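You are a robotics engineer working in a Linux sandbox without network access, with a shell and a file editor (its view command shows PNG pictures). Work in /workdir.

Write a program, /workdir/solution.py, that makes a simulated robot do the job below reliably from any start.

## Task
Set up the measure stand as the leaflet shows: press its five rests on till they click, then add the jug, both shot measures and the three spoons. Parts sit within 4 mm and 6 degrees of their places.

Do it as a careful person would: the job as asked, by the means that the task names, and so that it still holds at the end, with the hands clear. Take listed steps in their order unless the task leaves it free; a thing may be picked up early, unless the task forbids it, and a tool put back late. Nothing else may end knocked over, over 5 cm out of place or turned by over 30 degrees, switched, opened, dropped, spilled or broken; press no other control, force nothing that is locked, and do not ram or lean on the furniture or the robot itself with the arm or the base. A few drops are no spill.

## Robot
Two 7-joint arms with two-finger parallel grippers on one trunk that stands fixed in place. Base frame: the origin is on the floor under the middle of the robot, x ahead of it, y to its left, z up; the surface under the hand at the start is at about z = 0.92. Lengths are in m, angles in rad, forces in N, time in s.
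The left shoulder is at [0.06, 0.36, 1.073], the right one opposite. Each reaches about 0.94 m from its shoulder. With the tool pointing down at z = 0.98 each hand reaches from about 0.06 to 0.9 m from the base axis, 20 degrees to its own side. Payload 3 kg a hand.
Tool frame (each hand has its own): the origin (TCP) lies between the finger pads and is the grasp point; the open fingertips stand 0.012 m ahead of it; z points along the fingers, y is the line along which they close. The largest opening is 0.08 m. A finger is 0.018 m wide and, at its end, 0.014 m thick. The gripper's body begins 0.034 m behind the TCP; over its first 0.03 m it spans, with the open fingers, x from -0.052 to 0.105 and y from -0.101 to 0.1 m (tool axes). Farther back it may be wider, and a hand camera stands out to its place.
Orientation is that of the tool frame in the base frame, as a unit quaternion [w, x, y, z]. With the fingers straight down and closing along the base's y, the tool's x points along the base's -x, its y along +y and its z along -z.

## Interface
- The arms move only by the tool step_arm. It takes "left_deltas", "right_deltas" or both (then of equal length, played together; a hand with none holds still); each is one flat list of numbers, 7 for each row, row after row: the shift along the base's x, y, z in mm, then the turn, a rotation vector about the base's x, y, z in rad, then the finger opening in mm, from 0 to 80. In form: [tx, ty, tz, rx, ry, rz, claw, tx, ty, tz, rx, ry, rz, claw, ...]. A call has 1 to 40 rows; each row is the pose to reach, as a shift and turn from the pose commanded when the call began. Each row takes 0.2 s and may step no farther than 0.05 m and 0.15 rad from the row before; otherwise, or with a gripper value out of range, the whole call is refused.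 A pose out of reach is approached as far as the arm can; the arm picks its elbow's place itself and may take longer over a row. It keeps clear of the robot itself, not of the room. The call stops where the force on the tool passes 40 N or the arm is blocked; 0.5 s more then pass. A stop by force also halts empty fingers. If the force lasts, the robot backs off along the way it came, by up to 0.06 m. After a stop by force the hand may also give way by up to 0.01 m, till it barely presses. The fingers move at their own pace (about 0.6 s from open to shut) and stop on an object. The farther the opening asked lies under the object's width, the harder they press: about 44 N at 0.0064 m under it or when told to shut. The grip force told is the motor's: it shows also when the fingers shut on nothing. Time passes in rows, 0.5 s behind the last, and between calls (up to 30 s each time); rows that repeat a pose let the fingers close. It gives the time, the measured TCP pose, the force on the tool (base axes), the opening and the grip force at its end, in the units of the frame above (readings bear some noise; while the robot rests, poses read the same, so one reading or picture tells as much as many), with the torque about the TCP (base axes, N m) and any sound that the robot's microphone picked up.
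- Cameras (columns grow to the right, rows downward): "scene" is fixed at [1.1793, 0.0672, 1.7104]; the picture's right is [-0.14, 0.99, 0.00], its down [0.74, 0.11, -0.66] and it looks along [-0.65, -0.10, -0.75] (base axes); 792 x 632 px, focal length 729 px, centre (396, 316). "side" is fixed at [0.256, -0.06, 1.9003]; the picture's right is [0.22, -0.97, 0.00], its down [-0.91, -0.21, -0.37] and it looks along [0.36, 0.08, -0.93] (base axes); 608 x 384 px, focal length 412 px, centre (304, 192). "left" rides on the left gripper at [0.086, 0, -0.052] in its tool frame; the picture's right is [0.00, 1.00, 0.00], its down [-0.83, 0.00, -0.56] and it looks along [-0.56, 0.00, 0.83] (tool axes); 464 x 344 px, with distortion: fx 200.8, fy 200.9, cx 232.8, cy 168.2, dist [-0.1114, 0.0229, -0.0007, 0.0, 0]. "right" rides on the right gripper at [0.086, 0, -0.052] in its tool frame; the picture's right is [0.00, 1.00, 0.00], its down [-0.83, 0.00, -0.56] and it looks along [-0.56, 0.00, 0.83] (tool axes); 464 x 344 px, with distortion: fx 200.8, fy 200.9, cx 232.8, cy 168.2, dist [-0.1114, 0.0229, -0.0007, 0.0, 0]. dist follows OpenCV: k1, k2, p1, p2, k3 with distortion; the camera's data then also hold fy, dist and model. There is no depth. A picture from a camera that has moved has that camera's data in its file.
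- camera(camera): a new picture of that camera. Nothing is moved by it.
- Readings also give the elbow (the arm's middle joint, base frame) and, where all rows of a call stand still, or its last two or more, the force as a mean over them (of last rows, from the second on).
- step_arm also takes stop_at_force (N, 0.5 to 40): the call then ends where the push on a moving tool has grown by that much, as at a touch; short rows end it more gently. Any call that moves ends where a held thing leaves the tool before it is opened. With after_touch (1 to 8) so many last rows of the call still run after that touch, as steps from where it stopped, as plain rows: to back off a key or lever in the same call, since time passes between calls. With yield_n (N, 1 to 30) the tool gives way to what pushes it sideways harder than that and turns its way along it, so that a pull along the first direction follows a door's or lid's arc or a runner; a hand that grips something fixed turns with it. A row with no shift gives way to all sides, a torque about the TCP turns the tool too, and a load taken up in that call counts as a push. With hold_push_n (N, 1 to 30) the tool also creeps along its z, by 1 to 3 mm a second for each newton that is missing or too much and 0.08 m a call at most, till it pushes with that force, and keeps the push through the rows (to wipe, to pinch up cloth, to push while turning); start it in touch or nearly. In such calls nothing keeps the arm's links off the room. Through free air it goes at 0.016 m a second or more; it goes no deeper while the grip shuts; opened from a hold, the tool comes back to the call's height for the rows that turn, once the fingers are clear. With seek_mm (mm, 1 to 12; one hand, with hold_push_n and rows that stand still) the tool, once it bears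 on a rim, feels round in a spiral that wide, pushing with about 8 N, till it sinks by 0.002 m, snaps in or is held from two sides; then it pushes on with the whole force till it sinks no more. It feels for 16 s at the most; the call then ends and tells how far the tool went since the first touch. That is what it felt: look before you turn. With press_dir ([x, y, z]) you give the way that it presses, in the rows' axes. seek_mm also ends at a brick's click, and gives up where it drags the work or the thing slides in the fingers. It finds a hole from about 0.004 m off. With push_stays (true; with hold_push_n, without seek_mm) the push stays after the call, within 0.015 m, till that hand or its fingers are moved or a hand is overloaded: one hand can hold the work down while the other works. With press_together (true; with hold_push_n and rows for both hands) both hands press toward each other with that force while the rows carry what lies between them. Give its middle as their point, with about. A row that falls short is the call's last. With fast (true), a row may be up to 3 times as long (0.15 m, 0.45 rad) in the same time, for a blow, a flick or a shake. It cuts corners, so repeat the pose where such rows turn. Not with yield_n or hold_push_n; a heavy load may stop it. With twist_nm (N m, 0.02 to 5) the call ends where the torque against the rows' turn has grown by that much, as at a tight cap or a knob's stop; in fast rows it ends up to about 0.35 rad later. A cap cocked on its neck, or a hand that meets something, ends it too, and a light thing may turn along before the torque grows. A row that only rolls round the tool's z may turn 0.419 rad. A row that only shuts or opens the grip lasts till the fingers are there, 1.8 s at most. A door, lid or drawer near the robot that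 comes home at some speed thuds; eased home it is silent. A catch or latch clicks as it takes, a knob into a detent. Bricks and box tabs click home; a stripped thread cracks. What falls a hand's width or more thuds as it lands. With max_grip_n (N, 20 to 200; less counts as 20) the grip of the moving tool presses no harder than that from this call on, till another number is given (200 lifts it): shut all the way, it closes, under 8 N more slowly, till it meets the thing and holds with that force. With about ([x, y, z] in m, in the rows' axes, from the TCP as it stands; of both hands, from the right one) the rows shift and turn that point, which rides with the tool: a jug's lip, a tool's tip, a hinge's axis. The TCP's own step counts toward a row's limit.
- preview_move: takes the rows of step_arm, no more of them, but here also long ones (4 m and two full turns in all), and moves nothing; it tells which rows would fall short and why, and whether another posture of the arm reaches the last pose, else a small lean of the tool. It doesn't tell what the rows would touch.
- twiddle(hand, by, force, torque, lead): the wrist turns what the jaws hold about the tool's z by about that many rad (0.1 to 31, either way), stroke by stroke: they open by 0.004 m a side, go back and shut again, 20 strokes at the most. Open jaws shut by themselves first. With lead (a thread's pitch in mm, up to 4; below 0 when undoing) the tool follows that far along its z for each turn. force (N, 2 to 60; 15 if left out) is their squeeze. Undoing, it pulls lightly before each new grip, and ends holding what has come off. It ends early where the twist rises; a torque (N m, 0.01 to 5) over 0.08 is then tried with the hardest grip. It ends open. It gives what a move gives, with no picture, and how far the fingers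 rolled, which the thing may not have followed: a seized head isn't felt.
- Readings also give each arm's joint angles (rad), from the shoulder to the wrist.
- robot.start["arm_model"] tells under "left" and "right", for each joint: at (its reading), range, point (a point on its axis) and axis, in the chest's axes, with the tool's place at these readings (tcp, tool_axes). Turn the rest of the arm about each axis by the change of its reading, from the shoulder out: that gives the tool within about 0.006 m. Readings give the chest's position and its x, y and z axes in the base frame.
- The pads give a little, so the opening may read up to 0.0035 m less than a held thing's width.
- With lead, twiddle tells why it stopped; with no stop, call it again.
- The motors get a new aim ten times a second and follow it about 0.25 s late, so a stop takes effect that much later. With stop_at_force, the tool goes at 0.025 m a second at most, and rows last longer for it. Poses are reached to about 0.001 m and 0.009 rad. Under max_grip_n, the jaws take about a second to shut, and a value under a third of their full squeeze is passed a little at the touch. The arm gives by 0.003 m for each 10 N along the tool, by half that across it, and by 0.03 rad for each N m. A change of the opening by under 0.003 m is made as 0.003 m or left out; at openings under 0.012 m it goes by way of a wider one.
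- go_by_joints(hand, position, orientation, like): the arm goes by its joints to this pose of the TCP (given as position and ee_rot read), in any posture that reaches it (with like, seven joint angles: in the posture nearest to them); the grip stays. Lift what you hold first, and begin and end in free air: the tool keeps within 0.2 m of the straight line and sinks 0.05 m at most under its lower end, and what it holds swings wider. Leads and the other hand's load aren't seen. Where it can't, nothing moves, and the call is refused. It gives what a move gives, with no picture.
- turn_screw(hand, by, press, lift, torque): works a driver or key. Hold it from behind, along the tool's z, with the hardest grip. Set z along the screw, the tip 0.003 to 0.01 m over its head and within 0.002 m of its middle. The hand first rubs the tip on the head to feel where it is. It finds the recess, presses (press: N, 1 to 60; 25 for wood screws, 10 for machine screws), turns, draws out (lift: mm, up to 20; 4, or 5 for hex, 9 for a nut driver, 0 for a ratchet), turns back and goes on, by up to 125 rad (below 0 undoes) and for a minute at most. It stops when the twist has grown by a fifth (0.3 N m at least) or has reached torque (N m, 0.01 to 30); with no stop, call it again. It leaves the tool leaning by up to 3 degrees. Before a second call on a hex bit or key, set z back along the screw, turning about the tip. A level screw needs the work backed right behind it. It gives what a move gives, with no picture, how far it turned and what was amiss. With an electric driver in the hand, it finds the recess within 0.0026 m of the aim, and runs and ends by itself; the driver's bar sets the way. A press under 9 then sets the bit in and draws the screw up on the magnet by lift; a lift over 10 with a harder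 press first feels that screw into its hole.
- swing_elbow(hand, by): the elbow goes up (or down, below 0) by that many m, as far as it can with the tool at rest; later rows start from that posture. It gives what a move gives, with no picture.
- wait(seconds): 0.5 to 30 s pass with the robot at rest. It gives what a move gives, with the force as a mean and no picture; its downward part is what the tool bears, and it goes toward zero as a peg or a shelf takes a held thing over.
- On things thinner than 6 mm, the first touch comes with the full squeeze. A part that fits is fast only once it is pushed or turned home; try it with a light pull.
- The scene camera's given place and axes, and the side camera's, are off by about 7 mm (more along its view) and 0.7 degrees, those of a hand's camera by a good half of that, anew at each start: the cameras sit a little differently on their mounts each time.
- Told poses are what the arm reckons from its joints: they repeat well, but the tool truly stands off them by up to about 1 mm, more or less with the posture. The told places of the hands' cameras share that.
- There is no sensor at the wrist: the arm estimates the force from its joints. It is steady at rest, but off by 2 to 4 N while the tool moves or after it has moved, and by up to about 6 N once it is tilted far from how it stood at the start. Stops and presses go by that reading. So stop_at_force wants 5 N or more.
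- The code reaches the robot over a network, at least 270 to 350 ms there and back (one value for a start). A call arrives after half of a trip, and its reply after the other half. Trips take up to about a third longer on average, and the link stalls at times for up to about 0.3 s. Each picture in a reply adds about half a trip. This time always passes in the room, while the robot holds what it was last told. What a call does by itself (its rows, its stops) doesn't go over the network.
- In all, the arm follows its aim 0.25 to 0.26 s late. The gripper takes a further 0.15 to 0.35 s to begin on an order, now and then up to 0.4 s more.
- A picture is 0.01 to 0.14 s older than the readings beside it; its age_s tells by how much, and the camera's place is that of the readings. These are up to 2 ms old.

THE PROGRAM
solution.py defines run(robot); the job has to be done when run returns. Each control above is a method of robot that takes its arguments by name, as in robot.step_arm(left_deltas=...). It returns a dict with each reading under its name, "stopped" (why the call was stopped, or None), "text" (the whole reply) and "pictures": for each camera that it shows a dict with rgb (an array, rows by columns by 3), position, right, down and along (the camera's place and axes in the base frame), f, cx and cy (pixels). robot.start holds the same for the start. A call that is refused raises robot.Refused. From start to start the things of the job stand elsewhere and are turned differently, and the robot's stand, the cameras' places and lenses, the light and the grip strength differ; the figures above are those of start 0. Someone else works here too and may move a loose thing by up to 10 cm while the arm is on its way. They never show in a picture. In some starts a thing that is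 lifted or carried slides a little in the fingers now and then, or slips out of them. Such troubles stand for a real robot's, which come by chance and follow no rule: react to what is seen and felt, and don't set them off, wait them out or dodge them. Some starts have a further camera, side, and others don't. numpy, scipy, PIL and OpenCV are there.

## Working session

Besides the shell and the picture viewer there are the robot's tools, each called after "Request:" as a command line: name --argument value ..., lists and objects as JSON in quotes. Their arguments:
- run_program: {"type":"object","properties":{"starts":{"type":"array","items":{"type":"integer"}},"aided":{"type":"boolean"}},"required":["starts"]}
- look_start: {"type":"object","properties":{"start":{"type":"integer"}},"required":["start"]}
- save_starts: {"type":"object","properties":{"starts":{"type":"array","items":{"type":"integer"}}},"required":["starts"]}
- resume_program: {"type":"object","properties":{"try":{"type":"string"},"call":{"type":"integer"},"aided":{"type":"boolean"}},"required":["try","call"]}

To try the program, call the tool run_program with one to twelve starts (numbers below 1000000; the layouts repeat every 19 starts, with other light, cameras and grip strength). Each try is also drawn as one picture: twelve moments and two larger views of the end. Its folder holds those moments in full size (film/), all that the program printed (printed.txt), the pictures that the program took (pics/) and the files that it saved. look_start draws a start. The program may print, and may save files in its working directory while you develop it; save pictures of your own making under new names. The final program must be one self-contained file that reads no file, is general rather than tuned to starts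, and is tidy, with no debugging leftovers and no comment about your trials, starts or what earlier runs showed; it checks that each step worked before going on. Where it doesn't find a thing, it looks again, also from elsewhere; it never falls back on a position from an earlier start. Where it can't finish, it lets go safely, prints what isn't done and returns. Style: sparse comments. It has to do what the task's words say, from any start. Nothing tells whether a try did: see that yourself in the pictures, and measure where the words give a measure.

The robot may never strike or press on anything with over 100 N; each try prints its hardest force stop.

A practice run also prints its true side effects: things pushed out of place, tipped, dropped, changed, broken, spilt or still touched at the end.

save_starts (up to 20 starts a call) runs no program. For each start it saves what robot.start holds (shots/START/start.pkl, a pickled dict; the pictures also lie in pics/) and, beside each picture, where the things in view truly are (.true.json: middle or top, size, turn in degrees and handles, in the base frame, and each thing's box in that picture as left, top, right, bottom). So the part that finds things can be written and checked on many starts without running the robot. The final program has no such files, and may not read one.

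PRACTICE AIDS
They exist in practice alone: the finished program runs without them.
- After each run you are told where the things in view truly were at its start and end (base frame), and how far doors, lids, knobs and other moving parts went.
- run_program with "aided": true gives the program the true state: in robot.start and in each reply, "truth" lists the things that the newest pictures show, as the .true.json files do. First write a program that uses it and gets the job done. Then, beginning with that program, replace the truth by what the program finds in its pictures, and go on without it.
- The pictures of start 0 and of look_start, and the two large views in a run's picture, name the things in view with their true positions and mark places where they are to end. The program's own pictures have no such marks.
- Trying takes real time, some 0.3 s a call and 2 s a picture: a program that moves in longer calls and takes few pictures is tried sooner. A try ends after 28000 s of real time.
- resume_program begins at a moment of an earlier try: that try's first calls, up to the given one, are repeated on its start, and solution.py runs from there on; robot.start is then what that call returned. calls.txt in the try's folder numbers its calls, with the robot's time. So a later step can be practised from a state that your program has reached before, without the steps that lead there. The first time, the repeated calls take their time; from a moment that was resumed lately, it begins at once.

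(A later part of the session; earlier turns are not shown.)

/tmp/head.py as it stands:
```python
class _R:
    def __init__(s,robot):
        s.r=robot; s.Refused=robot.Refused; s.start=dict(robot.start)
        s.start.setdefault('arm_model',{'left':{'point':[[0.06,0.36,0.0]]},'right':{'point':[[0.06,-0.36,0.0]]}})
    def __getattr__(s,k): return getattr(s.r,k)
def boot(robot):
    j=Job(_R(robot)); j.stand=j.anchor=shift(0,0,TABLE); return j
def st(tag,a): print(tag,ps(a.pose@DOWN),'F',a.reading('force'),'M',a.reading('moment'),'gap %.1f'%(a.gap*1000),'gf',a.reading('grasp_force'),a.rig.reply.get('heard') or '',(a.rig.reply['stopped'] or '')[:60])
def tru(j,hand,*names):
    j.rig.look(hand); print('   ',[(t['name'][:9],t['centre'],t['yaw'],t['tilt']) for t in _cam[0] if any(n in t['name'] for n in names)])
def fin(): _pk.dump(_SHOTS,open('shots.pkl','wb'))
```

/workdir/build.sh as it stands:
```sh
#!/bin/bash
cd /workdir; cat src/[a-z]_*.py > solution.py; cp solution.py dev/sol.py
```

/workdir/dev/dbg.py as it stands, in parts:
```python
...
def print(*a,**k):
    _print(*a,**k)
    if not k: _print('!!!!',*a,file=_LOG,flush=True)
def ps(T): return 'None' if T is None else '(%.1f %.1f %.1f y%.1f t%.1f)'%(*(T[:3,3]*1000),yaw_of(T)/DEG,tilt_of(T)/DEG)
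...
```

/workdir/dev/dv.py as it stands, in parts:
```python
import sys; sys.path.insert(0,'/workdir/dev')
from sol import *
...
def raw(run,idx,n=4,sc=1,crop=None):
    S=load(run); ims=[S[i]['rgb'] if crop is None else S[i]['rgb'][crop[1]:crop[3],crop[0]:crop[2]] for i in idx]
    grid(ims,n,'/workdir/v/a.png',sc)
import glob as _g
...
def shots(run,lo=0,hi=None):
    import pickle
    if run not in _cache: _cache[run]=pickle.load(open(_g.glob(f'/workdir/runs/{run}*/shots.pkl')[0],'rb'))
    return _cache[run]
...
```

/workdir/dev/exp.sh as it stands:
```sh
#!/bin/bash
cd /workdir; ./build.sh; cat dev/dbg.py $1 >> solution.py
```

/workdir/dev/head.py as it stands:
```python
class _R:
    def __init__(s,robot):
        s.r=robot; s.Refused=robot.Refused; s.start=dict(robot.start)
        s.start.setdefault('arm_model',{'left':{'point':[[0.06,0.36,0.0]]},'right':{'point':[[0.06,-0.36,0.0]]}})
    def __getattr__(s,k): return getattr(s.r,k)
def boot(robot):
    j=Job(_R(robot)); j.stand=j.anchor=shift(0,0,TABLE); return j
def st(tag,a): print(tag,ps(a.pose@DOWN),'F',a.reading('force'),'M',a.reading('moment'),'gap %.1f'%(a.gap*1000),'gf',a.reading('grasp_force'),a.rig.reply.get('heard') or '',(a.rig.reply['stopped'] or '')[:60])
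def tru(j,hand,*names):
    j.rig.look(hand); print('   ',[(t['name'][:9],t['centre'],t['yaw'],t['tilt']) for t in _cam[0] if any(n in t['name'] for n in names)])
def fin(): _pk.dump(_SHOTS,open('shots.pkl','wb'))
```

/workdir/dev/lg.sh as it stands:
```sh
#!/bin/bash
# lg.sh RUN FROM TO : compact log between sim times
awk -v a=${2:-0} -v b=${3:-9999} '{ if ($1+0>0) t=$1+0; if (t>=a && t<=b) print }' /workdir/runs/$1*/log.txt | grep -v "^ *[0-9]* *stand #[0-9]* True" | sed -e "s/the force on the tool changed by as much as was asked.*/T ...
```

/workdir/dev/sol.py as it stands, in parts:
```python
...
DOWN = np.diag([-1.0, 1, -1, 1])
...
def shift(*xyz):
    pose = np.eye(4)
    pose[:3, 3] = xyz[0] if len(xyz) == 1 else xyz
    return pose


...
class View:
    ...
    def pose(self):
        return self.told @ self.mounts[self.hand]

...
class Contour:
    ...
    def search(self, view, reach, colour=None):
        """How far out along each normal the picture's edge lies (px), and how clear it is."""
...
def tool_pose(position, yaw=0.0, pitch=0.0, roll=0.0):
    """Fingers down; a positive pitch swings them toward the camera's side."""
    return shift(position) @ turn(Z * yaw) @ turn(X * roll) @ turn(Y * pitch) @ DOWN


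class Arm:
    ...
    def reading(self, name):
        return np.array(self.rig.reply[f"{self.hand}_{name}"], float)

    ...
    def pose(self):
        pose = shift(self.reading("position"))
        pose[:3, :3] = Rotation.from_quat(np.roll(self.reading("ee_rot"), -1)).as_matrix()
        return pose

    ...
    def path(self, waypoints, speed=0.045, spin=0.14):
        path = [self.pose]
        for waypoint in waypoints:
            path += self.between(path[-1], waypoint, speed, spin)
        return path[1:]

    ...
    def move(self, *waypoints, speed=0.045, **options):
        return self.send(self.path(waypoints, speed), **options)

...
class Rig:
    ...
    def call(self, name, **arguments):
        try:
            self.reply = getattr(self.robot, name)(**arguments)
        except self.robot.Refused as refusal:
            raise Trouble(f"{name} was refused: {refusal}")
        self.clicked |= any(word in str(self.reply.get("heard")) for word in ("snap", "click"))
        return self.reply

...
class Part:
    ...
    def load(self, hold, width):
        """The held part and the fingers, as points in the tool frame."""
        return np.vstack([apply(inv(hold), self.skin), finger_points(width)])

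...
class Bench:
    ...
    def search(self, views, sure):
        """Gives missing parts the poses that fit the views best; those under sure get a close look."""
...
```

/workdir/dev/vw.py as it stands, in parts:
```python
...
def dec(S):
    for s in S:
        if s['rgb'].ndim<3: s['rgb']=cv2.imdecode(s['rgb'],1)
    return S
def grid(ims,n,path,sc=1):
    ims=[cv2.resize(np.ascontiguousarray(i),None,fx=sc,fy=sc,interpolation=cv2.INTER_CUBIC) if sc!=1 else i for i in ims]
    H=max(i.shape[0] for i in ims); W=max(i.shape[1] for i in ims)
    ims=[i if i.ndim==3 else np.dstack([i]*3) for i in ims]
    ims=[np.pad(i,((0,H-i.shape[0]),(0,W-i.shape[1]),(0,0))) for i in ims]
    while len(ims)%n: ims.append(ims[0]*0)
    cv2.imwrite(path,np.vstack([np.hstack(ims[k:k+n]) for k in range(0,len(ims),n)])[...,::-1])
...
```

```bash
cd /workdir && dev/lg.sh 013_start42 330 620 | grep -v "  down\|pressed\|PREVIEW"; echo; dev/lg.sh 013_start44 480 1150 | grep -v "  down\|pressed\|ex t\|held\|ex bar"
```

```text
 341   held #45 gap 18.1 0.39 err[0, 1, -1] ty7.0 tt90 
 371 ex fork rest l #48 0.82 (-317.4 -40.7 8.7 y-164.9 t89.8) err[0, 0, 1] ty7.0 tt90 
 371 MOVE fork rest l c3.7 (-320.4 -18.9 17.4 y-82.4 t30.8) -> (-321.1 -28.3 23.1 y-97.3 t55.0) w17/29
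 395   held #50 gap 16.5 0.42 err[0, 0, 0] ty-96.0 tt8 
 426 ex fork rest r #53 0.88 (-320.3 -21.7 0.4 y175.1 t0.3) err[0, 1, 0] ty-95.0 tt0 
 426 FINAL fork rest r c0.7 (-320.2 -21.6 39.3 y-4.9 t0.3) -> (-52.0 -60.0 52.9 y0.0 t0.0) w6/18
 449   held #55 gap 5.4 0.20 err[1, -1, 2] ty-90.0 tt0 
 452     . r {sf: 7} (-51.8 -59.7 64.0 y0.1 t0.3) F [0.8, 0.5, -0.5] TOUCH
 456     . r {hp: 30, seek: 4} (-52.6 -59.8 55.8 y0.1 t0.5) F [-2.0, -1.7, 1.1] SANK snap [[-0.001, -0.0001, -0.0082]]
 481 ex handle rest l #58 0.85 (-175.4 -261.4 15.7 y165.0 t89.4) err[0, -1, 0] ty-83.0 tt90 
!!!! The handle rest: the left arm cannot go that way
!!!! The handle rest: the left arm cannot go that way
!!!! The handle rest: the left arm cannot go that way
 481 MOVE handle rest l c5.0 (-164.1 -220.7 25.8 y-105.3 t27.4) -> (-342.0 -107.6 43.4 y-105.0 t57.9) w28/33
 513   held #60 gap 27.0 0.34 err[-1, -1, 2] ty-101.0 tt85 
!!!! The handle rest: the left arm fell short
 529 ex handle rest l #63 0.87 (-174.4 -261.7 15.7 y164.6 t89.2) err[0, 0, 0] ty-149.0 tt90 
!!!! The handle rest: the left arm cannot go that way
 529 MOVE handle rest l c5.2 (-162.8 -221.2 26.0 y-105.8 t27.2) -> (-347.6 -101.9 43.4 y-165.4 t57.9) w28/33
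 555   held #65 gap 27.0 0.34 err[0, 0, 1] ty-166.0 tt5 
 560     . l {sf: 6} (-347.9 -102.0 44.5 y-165.4 t57.8) F [0.9, 1.4, 2.5] TOUCH
 582 ex handle rest r #68 0.93 (-340.9 -99.5 0.3 y104.0 t0.7) err[0, 1, 0] ty-166.0 tt0 
 582 FINAL handle rest r c0.4 (-341.1 -99.7 29.2 y104.0 t0.7) -> (14.0 -75.0 42.9 y0.0 t0.0) w14/26
 606   held #70 gap 14.0 0.06 err[0, -1, -2] ty90.0 tt0 
 613     . r {sf: 7} (14.5 -74.2 50.7 y0.2 t0.1) F [0.0, -0.1, -1.4] TOUCH
 618     . r {hp: 30, seek: 4} (13.3 -76.6 42.8 y-0.3 t0.3) F [-2.8, -0.5, 0.8] SANK snap [[-0.0008, -0.0021, -0.0078]]

 482 ex small cup r #60 0.89 (-179.8 -142.8 8.0 y-1.3 t1.3) err[-1, 0, -2] ty-94.0 tt0 
 482 FINAL small cup r c0.4 (-180.2 -142.9 25.0 y66.9 t1.3) -> (-9.8 -135.0 31.0 y8.2 t0.0) w33/46
 512     . r {sf: 7} (-10.0 -135.5 33.6 y8.4 t0.1) F [0.6, 0.4, 1.2] TOUCH
 514     . r {hp: 30} (-9.8 -135.5 31.8 y8.4 t0.6) F [-10.5, -4.5, 29.9]  snap 
 529 ex large cup r #65 0.87 (-180.4 -88.6 7.5 y-0.5 t1.3) err[0, 1, -1] ty-90.0 tt0 
 529 FINAL large cup r c1.1 (-180.7 -88.3 24.0 y78.6 t1.3) -> (37.3 -135.0 30.5 y-11.0 t0.0) w43/56
 562     . r {sf: 7} (37.4 -135.5 30.2 y-10.9 t0.3) F [-0.5, -1.1, 2.6]  snap 
 586 FINAL tablespoon l c7.4 (16.6 227.6 22.9 y-66.5 t18.5) -> (35.0 -102.6 51.6 y-89.2 t17.1) w15/24
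 618     . l {sf: 6} (35.4 -103.2 51.3 y-89.0 t16.9) F [-0.3, -1.8, 0.3] TOUCH
 644 FINAL teaspoon l c3.1 (-135.2 261.7 16.2 y-77.3 t9.1) -> (-9.8 -104.1 49.2 y-90.0 t0.0) w15/24
 700 FINAL bar spoon l c1.3 (-98.5 -11.3 15.1 y-94.5 t1.2) -> (-52.0 4.0 45.1 y-90.0 t0.0) w4/18
 729     . l {sf: 6} (-52.1 3.1 45.4 y-90.0 t0.4) F [-2.3, -1.3, 2.2] TOUCH
 757 ex single measure l #94 0.61 (-2.4 414.9 -0.1 y-4.6 t0.4) err[1, 0, 0] ty14.0 tt0 
 757 FINAL single measure l c5.7 (-2.6 414.9 25.8 y26.5 t23.6) -> (-8.0 -12.0 39.9 y-133.8 t24.0) w37/50
 786     . l {sf: 6} (-2.7 415.3 26.1 y26.3 t23.6) F [-0.6, -0.5, 1.9] TOUCH
!!!! The single measure: step_arm was refused: row 1 steps farther than a row can; nothing moved
 800 ex single measure l #99 0.62 (-2.6 415.2 0.1 y-3.7 t0.4) err[0, 0, 0] ty14.0 tt0 
 800 FINAL single measure l c5.7 (-2.8 415.2 26.0 y26.1 t23.7) -> (-8.0 -12.0 39.9 y-135.1 t24.0) w37/50
!!!! The single measure: step_arm was refused: row 1 steps farther than a row can; nothing moved
 841 ex single measure l #104 0.62 (-2.2 414.9 0.3 y-0.9 t0.2) err[0, 0, 0] ty14.0 tt0 
 841 FINAL single measure l c5.8 (-2.2 414.8 26.2 y24.8 t23.9) -> (-8.0 -12.0 39.9 y-139.3 t24.0) w37/50
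!!!! The single measure: step_arm was refused: row 1 steps farther than a row can; nothing moved
 885 ex single measure l #109 0.60 (-2.4 414.7 -0.1 y-1.2 t1.1) err[0, 0, 0] ty14.0 tt0 
 897 ex jug l #112 0.74 (-100.4 447.5 0.6 y-122.9 t0.4) err[-5, 4, 1] ty147.0 tt0 
 897 MOVE jug l c0.6 (-74.4 487.2 96.9 y-32.9 t6.2) -> (-327.9 229.2 96.1 y-32.9 t6.5) w2/20
 929     . l {sf: 6} (-327.3 228.6 98.2 y-32.8 t6.6) F [-0.9, -0.5, -0.1] TOUCH
 932 FINAL single measure l c0.6 (-2.9 414.7 23.2 y-30.1 t1.1) -> (-8.0 -12.0 37.3 y-43.9 t0.0) w37/50
 966     . l {sf: 6} (-7.4 -12.7 54.4 y-43.9 t0.2) F [1.3, -2.5, -0.8] TOUCH
 971     . l {hp: 8, seek: 4} (-2.8 -18.1 46.7 y-43.1 t1.3) F [-0.5, -2.4, -0.2] SANK  [[0.0048, -0.0055, -0.0076]]
 982 LOSE single measure 0.42
 982 ex single measure l #119 0.42 None  
 982 MISSING ['single measure']
1003 LOSE single measure 0.31
1003 ex single measure l #126 0.31 None  
1003 search #126 board (-179.9 -121.3 -2.4 y0.5 t0.3) siNone do(-163.9 75.8 0.2 y-3.1 t0.5) ju(-353.0 191.9 0.3 y-123.0 t0.0)
1102 LOSE single measure 0.17
1102 ex single measure l #153 0.17 None  
1116 LOSE single measure 0.14
1116 ex single measure l #156 0.14 None  
1116 search #156 board (-178.2 -121.7 -4.0 y0.8 t0.1) siNone do(-162.9 75.5 -0.7 y-2.9 t0.7) ju(-352.5 190.8 -0.9 y-122.8 t0.3)
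1116 MISSING ['single measure']
1137 LOSE single measure 0.15
1137 ex single measure l #163 0.15 None  
1148 LOSE single measure 0.17
1148 ex single measure l #166 0.17 None  
1148 search #166 board (-178.2 -121.7 -4.0 y0.8 t0.1) siNone do(-162.9 75.5 -0.7 y-2.9 t0.7) ju(-352.5 190.8 -0.9 y-122.8 t0.3)
```

```bash
cd /workdir && dev/lg.sh 013_start44 440 482; dev/lg.sh 013_start44 930 972; grep -h -B3 -A3 "passed\|40 N" runs/013_start42/log.txt | cut -c1-200 | head; echo; dev/lg.sh 013_start46 560 760 | grep -v "  down\|pressed\|held\|TOUCH"; echo;  dev/lg.sh 013_start47 640 1040 | grep -v "  down\|pressed\|TOUCH" | grep -i "bar\|jug\|LOSE"
```

```text
 441     . r {sf: 7} (-9.8 -135.0 35.9 y-0.6 t0.4) F [1.3, 0.6, 0.3] TOUCH
 459     . r {hp: 30, seek: 4} (-11.1 -134.5 35.5 y-1.5 t0.7) F [1.3, -6.3, 8.1]   [[-0.0013, 0.0008, -0.0003]]
 468   held #57 gap 31.7 0.06 err[0, -1, 2] ty-95.0 tt1 
 470     . r {sf: 6} (-178.9 -143.6 28.2 y68.7 t0.8) F [1.3, 0.8, 0.5] TOUCH
 470   down [0.8 0.2 3.2] F [1.3 0.8 0.5]
!!!! The small cup: it did not click
 482 ex small cup r #60 0.89 (-179.8 -142.8 8.0 y-1.3 t1.3) err[-1, 0, -2] ty-94.0 tt0 
 482 FINAL small cup r c0.4 (-180.2 -142.9 25.0 y66.9 t1.3) -> (-9.8 -135.0 31.0 y8.2 t0.0) w33/46
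 932 FINAL single measure l c0.6 (-2.9 414.7 23.2 y-30.1 t1.1) -> (-8.0 -12.0 37.3 y-43.9 t0.0) w37/50
 960   held #116 gap 35.8 0.21 err[8, -8, 4] ty24.0 tt70 
 966     . l {sf: 6} (-7.4 -12.7 54.4 y-43.9 t0.2) F [1.3, -2.5, -0.8] TOUCH
 971     . l {hp: 8, seek: 4} (-2.8 -18.1 46.7 y-43.1 t1.3) F [-0.5, -2.4, -0.2] SANK  [[0.0048, -0.0055, -0.0076]]
 971   down [ 5.1 -6.1  9.4] F [-0.5 -2.4 -0.2]
 652   held #75 gap 30.5 0.24 err[-5, 0, 12] ty-160.0 tt28 
 652   stand #75 True 0.81 (-0.0 -0.7 0.2 y-0.1 t0.1)
 658     . r {'stop_at_force': 7} (-9.4 -135.5 49.4 y2.7 t0.3) F [1.2, -0.4, -0.3] the force on the tool changed by as much as was asked; the commanded p  
 669     . r {'hold_push_n': 30, 'seek_mm': 4} (-18.9 -134.0 41.8 y2.7 t0.5) F [-1.1, -0.3, 0.3] the force on the tool passed its limit at 40 N (the readings are from  snap [[-0.0094, 0.0015, -0.0076]
 669   pressed [-9.1  0.9 10.8]
 682 examine large cup r #78 0.92 (-187.2 -66.2 7.4 y-6.9 t1.2) err[0, 1, -1] ty144.0 tt0 
 682 FINAL large cup r c0.4 (-187.6 -66.3 23.9 y66.0 t1.2) -> (37.3 -135.0 30.5 y12.9 t0.0) w43/56

 590 ex tablespoon r #74 0.68 (-319.3 103.0 0.9 y2.2 t12.2) err[-1, 1, -2] ty-86.0 tt12 
 590 MOVE tablespoon r c0.3 (-321.1 140.1 19.4 y92.3 t0.9) -> (-320.1 140.7 18.8 y92.3 t0.3) w15/24
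 628 ex tablespoon r #79 0.69 (-319.0 103.4 0.9 y1.8 t12.0) err[0, 0, -1] ty-87.0 tt12 
 628 MOVE tablespoon r c0.3 (-320.7 140.5 19.5 y91.9 t1.4) -> (-320.1 140.7 18.8 y91.9 t0.3) w15/24
 663 ex tablespoon r #84 0.69 (-319.9 104.2 0.8 y1.5 t12.1) err[-1, 0, -2] ty-87.0 tt12 
 663 MOVE tablespoon r c0.3 (-321.3 141.3 19.4 y91.6 t1.2) -> (-320.1 140.7 18.8 y91.6 t0.3) w15/24
 695 ex tablespoon r #89 0.69 (-320.8 104.4 0.8 y1.2 t12.0) err[-1, 0, -1] ty-88.0 tt12 
 695 MOVE tablespoon r c0.3 (-322.2 141.4 19.4 y91.4 t1.4) -> (-320.0 140.7 18.8 y91.4 t0.3) w15/24
 739 ex tablespoon r #94 0.69 (-318.5 104.6 0.8 y1.5 t11.9) err[-1, 0, -1] ty-87.0 tt12 
 739 MOVE tablespoon r c0.3 (-320.0 141.6 19.5 y91.7 t1.2) -> (-320.1 140.7 18.8 y91.7 t0.3) w15/24

 667 ex bar spoon r #87 0.64 (-94.5 -52.6 10.1 y0.8 t1.1) err[-1, -1, -3] ty-89.0 tt0 
 667 FINAL bar spoon r c4.1 (-94.9 -22.7 16.9 y90.8 t6.9) -> (-52.0 29.0 46.2 y90.0 t8.0) w4/18
 711 ex bar spoon r #92 0.74 (-52.6 -1.4 41.1 y-0.1 t0.3) err[-1, 0, -3] ty-90.0 tt2 astray 1.3 0.3
 843 ex jug l #111 0.69 (89.6 449.9 0.3 y153.9 t0.6) err[4, 8, 0] ty64.0 tt0 
 843 FINAL jug l c2.3 (96.4 401.8 96.0 y8.9 t6.9) -> (-11.5 144.3 110.1 y-145.0 t6.5) w2/20
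 907 ex jug l #116 0.63 (15.9 105.2 12.9 y5.2 t0.4) err[1, -6, -1] ty-85.0 tt0 astray 2.2 5.3
 907 FINAL jug l c1.1 (39.5 147.5 108.7 y-29.8 t6.8) -> (43.5 144.3 110.1 y-35.0 t6.5) w2/20
 948 ex jug l #121 0.64 (15.0 105.3 13.1 y3.3 t0.8) err[1, -6, 0] ty-86.0 tt0 astray 2.6 3.4
 976 inspect #126 tab ok 0.68 1.7 3.5 | tea ok 0.72 0.9 2.0 | bar NO 0.16 1.4 0.1 | sin ok 0.81 1.4 1.1 | dou ok 0.80 0.9 0.9 | jug NO 0.61 1.7 4.8
 996 LOSE bar spoon 0.24
 996 ex bar spoon l #129 0.24 None  
 996 MISSING ['bar spoon']
```

```bash
cd /workdir && export OMP_NUM_THREADS=1 && cat > /tmp/p.py <<'E'
import sys; sys.path.insert(0,'/workdir/dev')
from dv import *
ims=[]
for a in sys.argv[1:]:
    run,idx=a.split(':')
    for i in idx.split(','):
        im=dec([shots(run)[int(i)-1]])[0]['rgb'].copy(); cv2.putText(im,run[-2:]+'#'+i,(5,20),0,0.6,(255,0,255),2); ims.append(im)
grid(ims,min(len(ims),4 if len(ims)>6 else 3),'/workdir/v/a.png',1)
E
cp /tmp/p.py dev/p.py; python3 dev/p.py 013_start38:84,85,86 013_start44:116,117,119 013_start39:40,41
```

```text
(no output)
```

View /workdir/v/a.png

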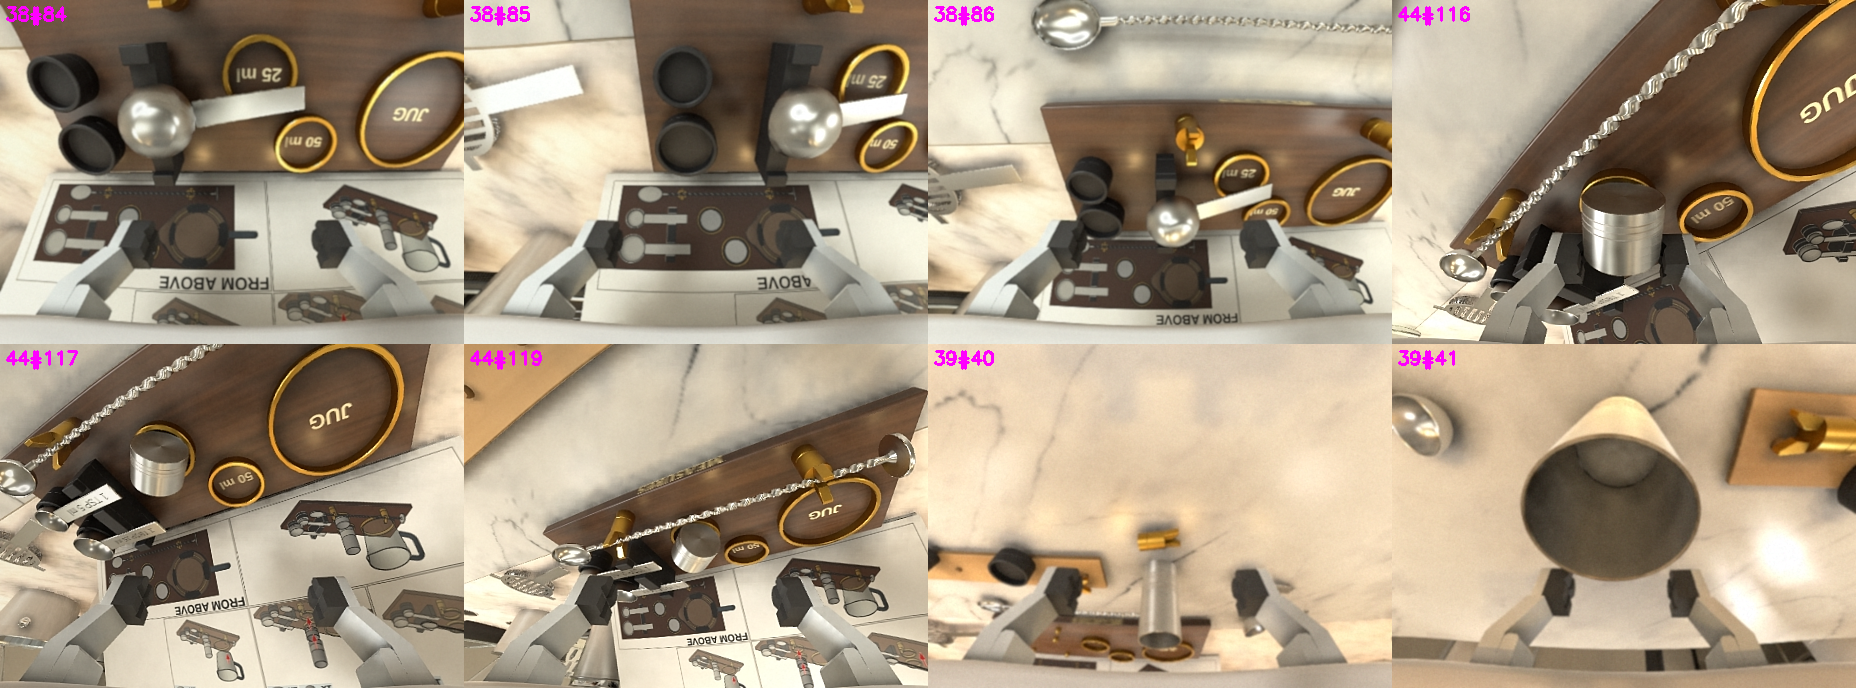

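```bash
cd /workdir
for s in 38 39 40 41 42 43 44 45 46 47; do grep -h "held\|left the tool" runs/013_start$s/log.txt | grep -v '!!!!' | python3 -c "
import sys,re
o=[]
for l in sys.stdin:
    m=re.search(r'err\[(.*?)\].*tt(\d+)',l)
    if 'left the tool' in l: o.append(l.split()[0]+':OUT'); continue
    if not m: o.append('?'); continue
    e=[int(x) for x in m.group(1).split(',')]
    o.append('%s:z%d/t%s'%(l.split()[0],e[2],m.group(2)) if e[2]>1 or int(m.group(2))>3 else '.')
print($s,' '.join(o))"; done; dev/lg.sh 013_start45 640 900 | grep -v "  down\|pressed\|TOUCH" | head -24; dev/lg.sh 013_start47 843 950 | cut -c1-130
```

```text
38 . 216:OUT . 302:z-1/t4 . . . 566:z0/t12 622:z-1/t11 661:OUT
39 
40 180:z-2/t92 216:z0/t5 . . 366:z-1/t4 . ? . ? . ? 568:z1/t12 . . . . . ? .
41 . . ? 318:z-1/t90 370:z0/t4 . . ? . . . . . . ? . ? . .
42 . . 341:z-1/t90 395:z0/t8 449:z2/t0 ? 513:z2/t85 555:z1/t5 . ? 652:z12/t28 . . . . . . .
43 . 287:z0/t4 . ? 391:z0/t5 . ? . ? . . . . . . ? . ? . . .
44 190:z1/t96 232:z0/t5 . . . 412:z2/t0 468:z2/t1 . . . . . . . . 923:z2/t1 960:z4/t70 ?
45 . 265:z0/t91 308:z0/t5 . 444:z0/t6 507:z10/t0 . ? . . 741:OUT .
46 . 236:z0/t5 . 326:z0/t6 . . . 520:z0/t13 571:z-1/t12 610:z-2/t12 646:z-1/t12 679:z-1/t12 719:z-1/t12 759:z-2/t12 798:z-1/t12 835:z-1/t13 871:z-1/t12 911:z0/t12 948:z-2/t12 986:z-1/t12 1023:z-1/t12 1062:z0/t12 1100:z-1/t12 1140:z-2/t12 1180:z-1/t12 1220:z-1/t11 1260:z-1/t12
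47 . 230:z0/t90 277:z-1/t4 . ? . ? . . . 593:z-1/t4 . . ? . ? 871:z13/t6 .
 646     . r {hp: 30} (37.6 -135.5 30.0 y13.3 t0.9) F [-7.9, -2.2, 29.9]  snap 
 662 ex tablespoon r #77 0.73 (-52.1 186.5 1.2 y4.3 t12.1) err[0, 1, -1] ty-86.0 tt12 
 662 FINAL tablespoon r c5.5 (-57.7 223.8 22.0 y96.9 t18.1) -> (35.0 -102.6 51.6 y90.8 t17.1) w15/24
 688   held #79 gap 13.2 0.42 err[0, 1, 0] ty-90.0 tt2 
 709 ex tablespoon r #82 0.75 (37.1 -134.0 24.0 y-0.9 t0.9) err[-1, 1, 0] ty-91.0 tt0 astray 1.3 1.3
 722 ex teaspoon r #85 0.70 (-160.2 165.3 1.5 y1.3 t8.9) err[0, 2, 0] ty-88.0 tt9 
 722 FINAL teaspoon r c2.6 (-160.7 198.9 16.4 y91.3 t14.9) -> (-9.8 -104.1 50.1 y90.0 t6.0) w15/24
 741     . r {} (-115.1 107.5 84.5 y90.9 t12.3) F [0.9, 0.1, -0.7] the held thing left the tool; the commanded pose is now the measured o  
!!!! The teaspoon: stopped in row 5 (right hand): the held thing left the tool
 765 LOSE teaspoon 0.33
 765 ex teaspoon l #89 0.33 None  
 765 MISSING ['teaspoon']
 798 LOSE teaspoon 0.28
 798 ex teaspoon r #96 0.28 None  
 798 search #96 board (-176.3 -125.7 -0.9 y-2.1 t0.2) teNone ba(-102.2 -9.8 10.3 y-3.2 t0.8) si(123.1 313.2 0.4 y0.2 t0.9) do(-177.4 102.7 0.5 y2.5 t0
 883 ex teaspoon l #123 0.52 (-112.2 113.8 0.3 y7.5 t9.0) err[-3, -1, -6] ty-81.0 tt64 
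 883 search #123 board (-176.2 -124.7 -3.0 y-2.2 t0.2) te(-112.2 113.8 0.3 y7.5 t9.0) ba(-102.0 -8.8 8.6 y-3.2 t1.0) si(123.6 314.0 0.0 y0.1 t0.7) do(
 843 ex jug l #111 0.69 (89.6 449.9 0.3 y153.9 t0.6) err[4, 8, 0] ty64.0 tt0 
 843 FINAL jug l c2.3 (96.4 401.8 96.0 y8.9 t6.9) -> (-11.5 144.3 110.1 y-145.0 t6.5) w2/20
 871   held #113 gap 4.3 0.15 err[7, -3, 13] ty-87.0 tt6 
 875     . l {sf: 6} (-10.8 145.3 128.4 y-144.9 t6.5) F [-0.2, 1.3, 1.5] TOUCH
 892     . l {hp: 8, seek: 4} (-14.7 143.7 128.2 y-148.8 t7.1) F [3.4, 6.7, 6.1]   [[-0.0038, -0.0016, 0.0001]]
 892   down [-3.2 -0.6 18.1] F [3.4 6.7 6.1]
 907 ex jug l #116 0.63 (15.9 105.2 12.9 y5.2 t0.4) err[1, -6, -1] ty-85.0 tt0 astray 2.2 5.3
 907 FINAL jug l c1.1 (39.5 147.5 108.7 y-29.8 t6.8) -> (43.5 144.3 110.1 y-35.0 t6.5) w2/20
 930   held #118 gap 3.2 0.28 err[-1, -8, -1] ty-88.0 tt1 
 937     . l {sf: 6} (42.7 143.8 113.5 y-35.0 t6.6) F [0.1, 1.1, 1.2] TOUCH
 937   down [-0.8 -0.5  3.4] F [0.1 1.1 1.2]
 948 ex jug l #121 0.64 (15.0 105.3 13.1 y3.3 t0.8) err[1, -6, 0] ty-86.0 tt0 astray 2.6 3.4
```

```bash
cd /workdir && python3 - <<'E'
import pickle,glob,numpy as np
s=pickle.load(open(sorted(glob.glob('shots/*/start.pkl'))[0],'rb'))
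for h in ('left','right'):
    m=s['arm_model'][h]
    for k,v in m.items(): print(h,k,np.round(np.array(v),3).tolist())
E
awk '$2>455 && $2<480' runs/013_start38/calls.txt | tr '\n' ';'; dev/lg.sh 013_start46 470 592 | grep -v "  down\|pressed\|TOUCH"
```

```text
left at [0.389, -0.143, 0.102, 1.888, 0.015, 1.396, 0.487]
left range [[-2.862, 2.862], [-1.728, 1.728], [-2.862, 2.862], [0.105, 3.037], [-2.862, 2.862], [-0.576, 3.124], [-3.648, 2.077]]
left point [[0.06, 0.36, 0.0], [0.06, 0.36, 0.0], [0.018, 0.377, 0.313], [0.09, 0.338, 0.324], [0.436, 0.153, 0.339], [0.436, 0.153, 0.339], [0.514, 0.112, 0.232]]
left axis [[0.0, 0.0, -1.0], [0.38, 0.925, 0.0], [0.132, -0.054, -0.99], [0.471, 0.882, 0.015], [-0.87, 0.462, 0.174], [0.469, 0.883, 0.0], [0.0, -0.0, 1.0]]
264 456.0 s step_arm;265 457.1 s step_arm;266 458.1 s step_arm;267 460.8 s step_arm;268 463.6 s step_arm;269 465.9 s step_arm;270 467.4 s step_arm;271 469.1 s step_arm;272 472.1 s step_arm;273 472.5 s camera;274 473.8 s step_arm;275 474.1 s camera;276 476.7 s step_arm;277 477.2 s camera;278 479.0 s preview_move;279 479.4 s preview_move; 475     . r {hp: 30} (37.7 -135.8 31.4 y-17.9 t12.4) F [-10.2, -4.0, 29.3]  snap 
 498 ex tablespoon l #64 0.75 (-49.9 186.9 2.3 y3.0 t12.1) err[0, 0, -1] ty-86.0 tt12 
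 498 MOVE tablespoon l c0.5 (-52.3 224.0 20.8 y-86.9 t1.2) -> (-320.1 140.7 18.8 y-86.9 t0.3) w15/24
 520   held #66 gap 13.9 0.16 err[0, 1, 0] ty-86.0 tt13 
 549 ex tablespoon r #69 0.67 (-319.1 103.0 0.8 y2.1 t12.3) err[0, 1, -2] ty-87.0 tt12 
 549 MOVE tablespoon r c0.3 (-321.0 140.1 19.3 y92.2 t1.4) -> (-320.1 140.7 18.8 y92.2 t0.3) w15/24
 571   held #71 gap 13.9 0.27 err[0, 0, -1] ty-87.0 tt12 
 590 ex tablespoon r #74 0.68 (-319.3 103.0 0.9 y2.2 t12.2) err[-1, 1, -2] ty-86.0 tt12 
 590 MOVE tablespoon r c0.3 (-321.1 140.1 19.4 y92.3 t0.9) -> (-320.1 140.7 18.8 y92.3 t0.3) w15/24Traceback (most recent call last):
    return bound(*args, **kwds)
numpy._core._exceptions._UFuncOutputCastingError: Cannot cast ufunc 'multiply' output from dtype('float64') to dtype('bool') with casting rule 'same_kind'

During handling of the above exception, another exception occurred:

Traceback (most recent call last):
  File "<stdin>", line 5, in <module>
numpy._core._exceptions._UFuncOutputCastingError: Cannot cast ufunc 'multiply' output from dtype('float64') to dtype('bool') with casting rule 'same_kind'
```

```bash
cd /workdir && export OMP_NUM_THREADS=1 && cat > /tmp/s.py <<'E'
import sys; sys.path.insert(0,'/workdir/dev')
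from dv import *
for s in (38,40,44,46,47):
    S=shots('013_start%d'%s); last=None; o=[]
    for i,x in enumerate(S):
        t=[t for t in x['truth'] or [] if 'walnut' in t['name']]
        if t:
            c=tuple(int(round(v*1000)) for v in t[0]['centre'][:2])
            if c!=last: o.append('#%d %s %s'%(i+1,x['tag'][:16],c)); last=c
    print(s,'; '.join(o))
E
python3 /tmp/s.py; grep -h "seek" runs/013_start46/log.txt | cut -c1-220;  python3 - <<'E'
import pickle,glob,numpy as np
s=pickle.load(open(sorted(glob.glob('/workdir/shots/*/start.pkl'))[0],'rb'))
m=s['arm_model']['right']; print(m['range'],m['axis'][0],m['at'], s['arm_model']['left']['tcp'],s['arm_model']['left']['tool_axes']); print([k for k in s])
E
```

```text
38 #1 find_stand (736, -148); #41 examine:handle r (737, -148); #56 examine:large cu (739, -148); #61 examine:tablespo (740, -150)
40 #1 find_stand (736, 2); #42 examine:fork res (737, 2); #57 examine:small cu (738, 2); #62 examine:large cu (737, 3)
44 #1 find_stand (736, 52); #47 examine:handle r (737, 52); #57 carry:small cup (738, 55); #116 carry:single mea (737, 52)
46 #1 find_stand (736, 52); #42 examine:handle r (738, 53); #57 examine:large cu (739, 53)
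47 #1 find_stand (636, -148); #47 examine:handle r (635, -148); #57 examine:large cu (637, -148); #62 examine:tablespo (638, -148)
[[-2.86234, 2.86234], [-1.72788, 1.72788], [-2.86234, 2.86234], [0.10472, 3.03687], [-2.86234, 2.86234], [-0.57596, 3.12414], [-3.64774, 2.07694]] [0.0, 0.0, 1.0] [0.02897, -0.24504, 0.02007, 2.04204, 0.00506, 1.34478, 0.04677] [0.514, 0.1121, 0.1321] [[-1.0, 0.001, 0.0], [0.001, 1.0, 0.0002], [0.0, 0.0002, -1.0]]
['stopped', 'text', 'time', 'left_position', 'left_ee_rot', 'left_force', 'left_moment', 'left_finger_gap', 'left_grasp_force', 'left_joint angles', 'left_elbow', 'right_position', 'right_ee_rot', 'right_force', 'right_moment', 'right_finger_gap', 'right_grasp_force', 'right_joint angles', 'right_elbow', 'chest position', 'chest axes', 'pictures', 'arm_model']
```

```bash
cd /workdir && cat > /tmp/e.py <<'E'
def run(robot):
    j=boot(robot); a=j.rig.arms['right']
    def q(t): print(t,ps(a.pose@DOWN),np.round(a.reading('joint angles'),2),np.round(a.reading('elbow'),2),j.rig.reply['stopped'])
    q('start'); print(j.rig.reply['left_joint angles'])
    a.move(shift(0,0,0.1)@a.pose); q('up')
    for p in [(0.6,-0.1,1.1),(0.5,-0.3,1.1),(0.35,-0.55,1.22),(0.5,-0.3,1.1),(0.7,0.1,1.08)]:
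        a.move(tool_pose(p)); q('m')
    a.move(a.parking); q('park')
    r=j.rig.call('go_by_joints',hand='right',position=list(a.parking[:3,3]),orientation=[0,0,1,0],like=[-0.5,-0.6,0,2.3,0,1.3,-0.5]); q('gbj'); print(r['time'])
    for p,y in [((0.7,0.1,1.08),0),((0.4,-0.2,1.0),1.5),((0.45,-0.4,1.0),-1.5),((0.35,-0.55,1.22),0),((0.7,0.1,1.08),1.6),((0.35,-0.55,1.22),0),((0.75,-0.2,1.08),-1),((0.4,-0.1,1.05),0)]:
        a.move(tool_pose(p,y)); q('m')
    fin()
E
dev/exp.sh "dev/head.py /tmp/e.py"
```

```text
(no output)
```

Request:
resume_program --try "013_start38" --call 268

```text
start 38: the program ran to its end; ended at 525 s after 17 calls; force stops 0; side effects: none; picture: runs/014_start38/film.png
truly, at the start (base frame, m): walnut measure stand middle [0.736, -0.148, 0.931], turned -90.0 degrees; measuring jug middle [0.59, 0.294, 0.974], turned 142.0 degrees; double shot measure middle [0.568, -0.073, 0.958], turned -113.0 degrees; single shot measure middle [0.815, 0.148, 0.933], turned 16.0 degrees; measuring tablespoon middle [0.7, 0.096, 0.925], turned -81.0 degrees; measuring teaspoon middle [0.592, 0.126, 0.923], turned -103.0 degrees; bar spoon middle [0.624, -0.171, 0.932], turned -90.0 degrees; brass fork rest middle [0.566, -0.15, 0.947], turned -93.0 degrees; brass fork rest middle [0.564, -0.195, 0.947], turned -93.0 degrees; large spoon cup middle [0.561, -0.25, 0.937], turned -93.0 degrees; small spoon cup middle [0.558, -0.31, 0.939], turned -93.0 degrees; notched handle rest middle [0.584, -0.377, 0.935], turned -3.0 degrees; narrow parts board middle [0.56, -0.285, 0.926], turned -93.0 degrees; ice tongs middle [0.608, -0.565, 0.931], turned -87.0 degrees; cocktail strainer middle [0.744, -0.438, 0.927], turned -82.0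 degrees
truly, at the end (base frame, m): walnut measure stand middle [0.738, -0.143, 0.931], turned -89.0 degrees; measuring jug middle [0.59, 0.294, 0.974], turned 142.0 degrees; double shot measure middle [0.568, -0.073, 0.958], turned -113.0 degrees; single shot measure middle [0.815, 0.148, 0.933], turned 16.0 degrees; measuring tablespoon middle [0.7, 0.096, 0.925], turned -81.0 degrees; measuring teaspoon middle [0.592, 0.126, 0.923], turned -103.0 degrees; bar spoon middle [0.624, -0.171, 0.932], turned -90.0 degrees; brass fork rest middle [0.685, -0.053, 0.953], turned -90.0 degrees; brass fork rest middle [0.686, -0.203, 0.953], turned -89.0 degrees; large spoon cup middle [0.776, -0.277, 0.943], turned -146.0 degrees; small spoon cup middle [0.729, -0.278, 0.945], turned -140.0 degrees; notched handle rest middle [0.752, -0.218, 0.951], turned -89.0 degrees; narrow parts board middle [0.56, -0.285, 0.926], turned -93.0 degrees; lemon half middle [0.635, 0.627, 0.932], turned 50.0 degrees; lemon half middle [0.665, 0.576, 0.932], turned -90.0 degrees; side plate middle [0.665, 0.61, 0.93], turned -90.0 degrees
truly, parts that move: syrup pump slides from 0 (shut) to 20 (open) mm: -0 at the start, -0 to -0 on the way, -0 at the end
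start (774.7 -283.1 948.7 y11.5 t0.6) [ 2.63 -0.86 -2.26  1.41 -0.69  1.18  0.25] [ 0.33 -0.44  1.24] None
[0.061, -0.757, -0.433, 2.297, -0.3, 1.557, -0.258]
up (775.4 -283.5 1032.2 y11.5 t0.2) [ 2.62 -0.8  -2.18  1.31 -0.64  1.35  0.22] [ 0.32 -0.43  1.26] None
m (600.0 -99.9 1099.8 y0.1 t0.3) [ 2.49 -0.35 -1.91  1.81 -0.35  1.23  0.68] [ 0.21 -0.38  1.36] None
m (499.8 -299.6 1100.2 y0.0 t0.4) [ 2.34  0.52 -2.31  2.34  0.41  1.2  -0.2 ] [ 0.03 -0.24  1.37] None
m (349.7 -550.7 1220.5 y0.1 t0.2) [ 1.82  0.79 -2.65  2.29  0.34  1.58 -0.96] [ 0.06 -0.18  1.35] None
m (500.3 -299.3 1099.0 y-0.1 t0.5) [ 1.95  0.85 -2.06  2.29  0.73  1.4  -0.46] [ 0.05 -0.14  1.31] None
m (692.8 85.4 1080.8 y-0.1 t0.2) [ 0.85  1.16 -1.12  0.43  1.    1.77  0.46] [ 0.32 -0.18  1.17] None
park (350.9 -549.5 1220.8 y-0.1 t0.2) [ 1.81  0.79 -2.64  2.29  0.35  1.58 -0.96] [ 0.06 -0.18  1.35] None
gbj (350.4 -549.1 1220.3 y0.1 t0.4) [-0.63 -0.66  0.04  2.31  0.03  1.5  -0.61] [-0.04 -0.28  1.37] None
489.6
m (691.1 83.9 1083.3 y0.0 t0.4) [ 0.43  1.04  0.64  0.49 -0.55  1.7   0.72] [ 0.32 -0.19  1.18] None
m (400.6 -200.6 999.2 y85.7 t0.3) [-0.32 -0.58  0.77  2.69  0.5   0.95 -1.44] [-0.04 -0.27  1.37] None
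m (449.6 -400.5 998.9 y-85.9 t0.2) [-1.21 -0.77  1.08  2.62  0.76  1.1   0.81] [ 0.06 -0.15  1.33] None
m (350.1 -550.4 1220.4 y0.3 t0.1) [-0.99 -0.7   0.29  2.3   0.18  1.52 -0.78] [ 0.   -0.23  1.36] None
m (692.3 84.9 1083.8 y89.4 t0.3) [ 0.42  1.09  0.78  0.43 -0.69  1.73 -0.83] [ 0.32 -0.18  1.17] None
m (350.5 -548.8 1219.3 y0.1 t0.1) [-1.01 -0.71  0.3   2.31  0.2   1.52 -0.79] [ 0.   -0.22  1.36] None
m (749.4 -198.4 1078.9 y-57.2 t0.2) [-0.4   0.71  0.94  1.3  -0.56  1.4   1.51] [ 0.31 -0.39  1.28] None
m (400.4 -101.5 1050.7 y-0.3 t0.3) [-1.44  0.61  2.18  2.46 -0.55  1.13  1.09] [ 0.15 -0.49  1.36] None
```

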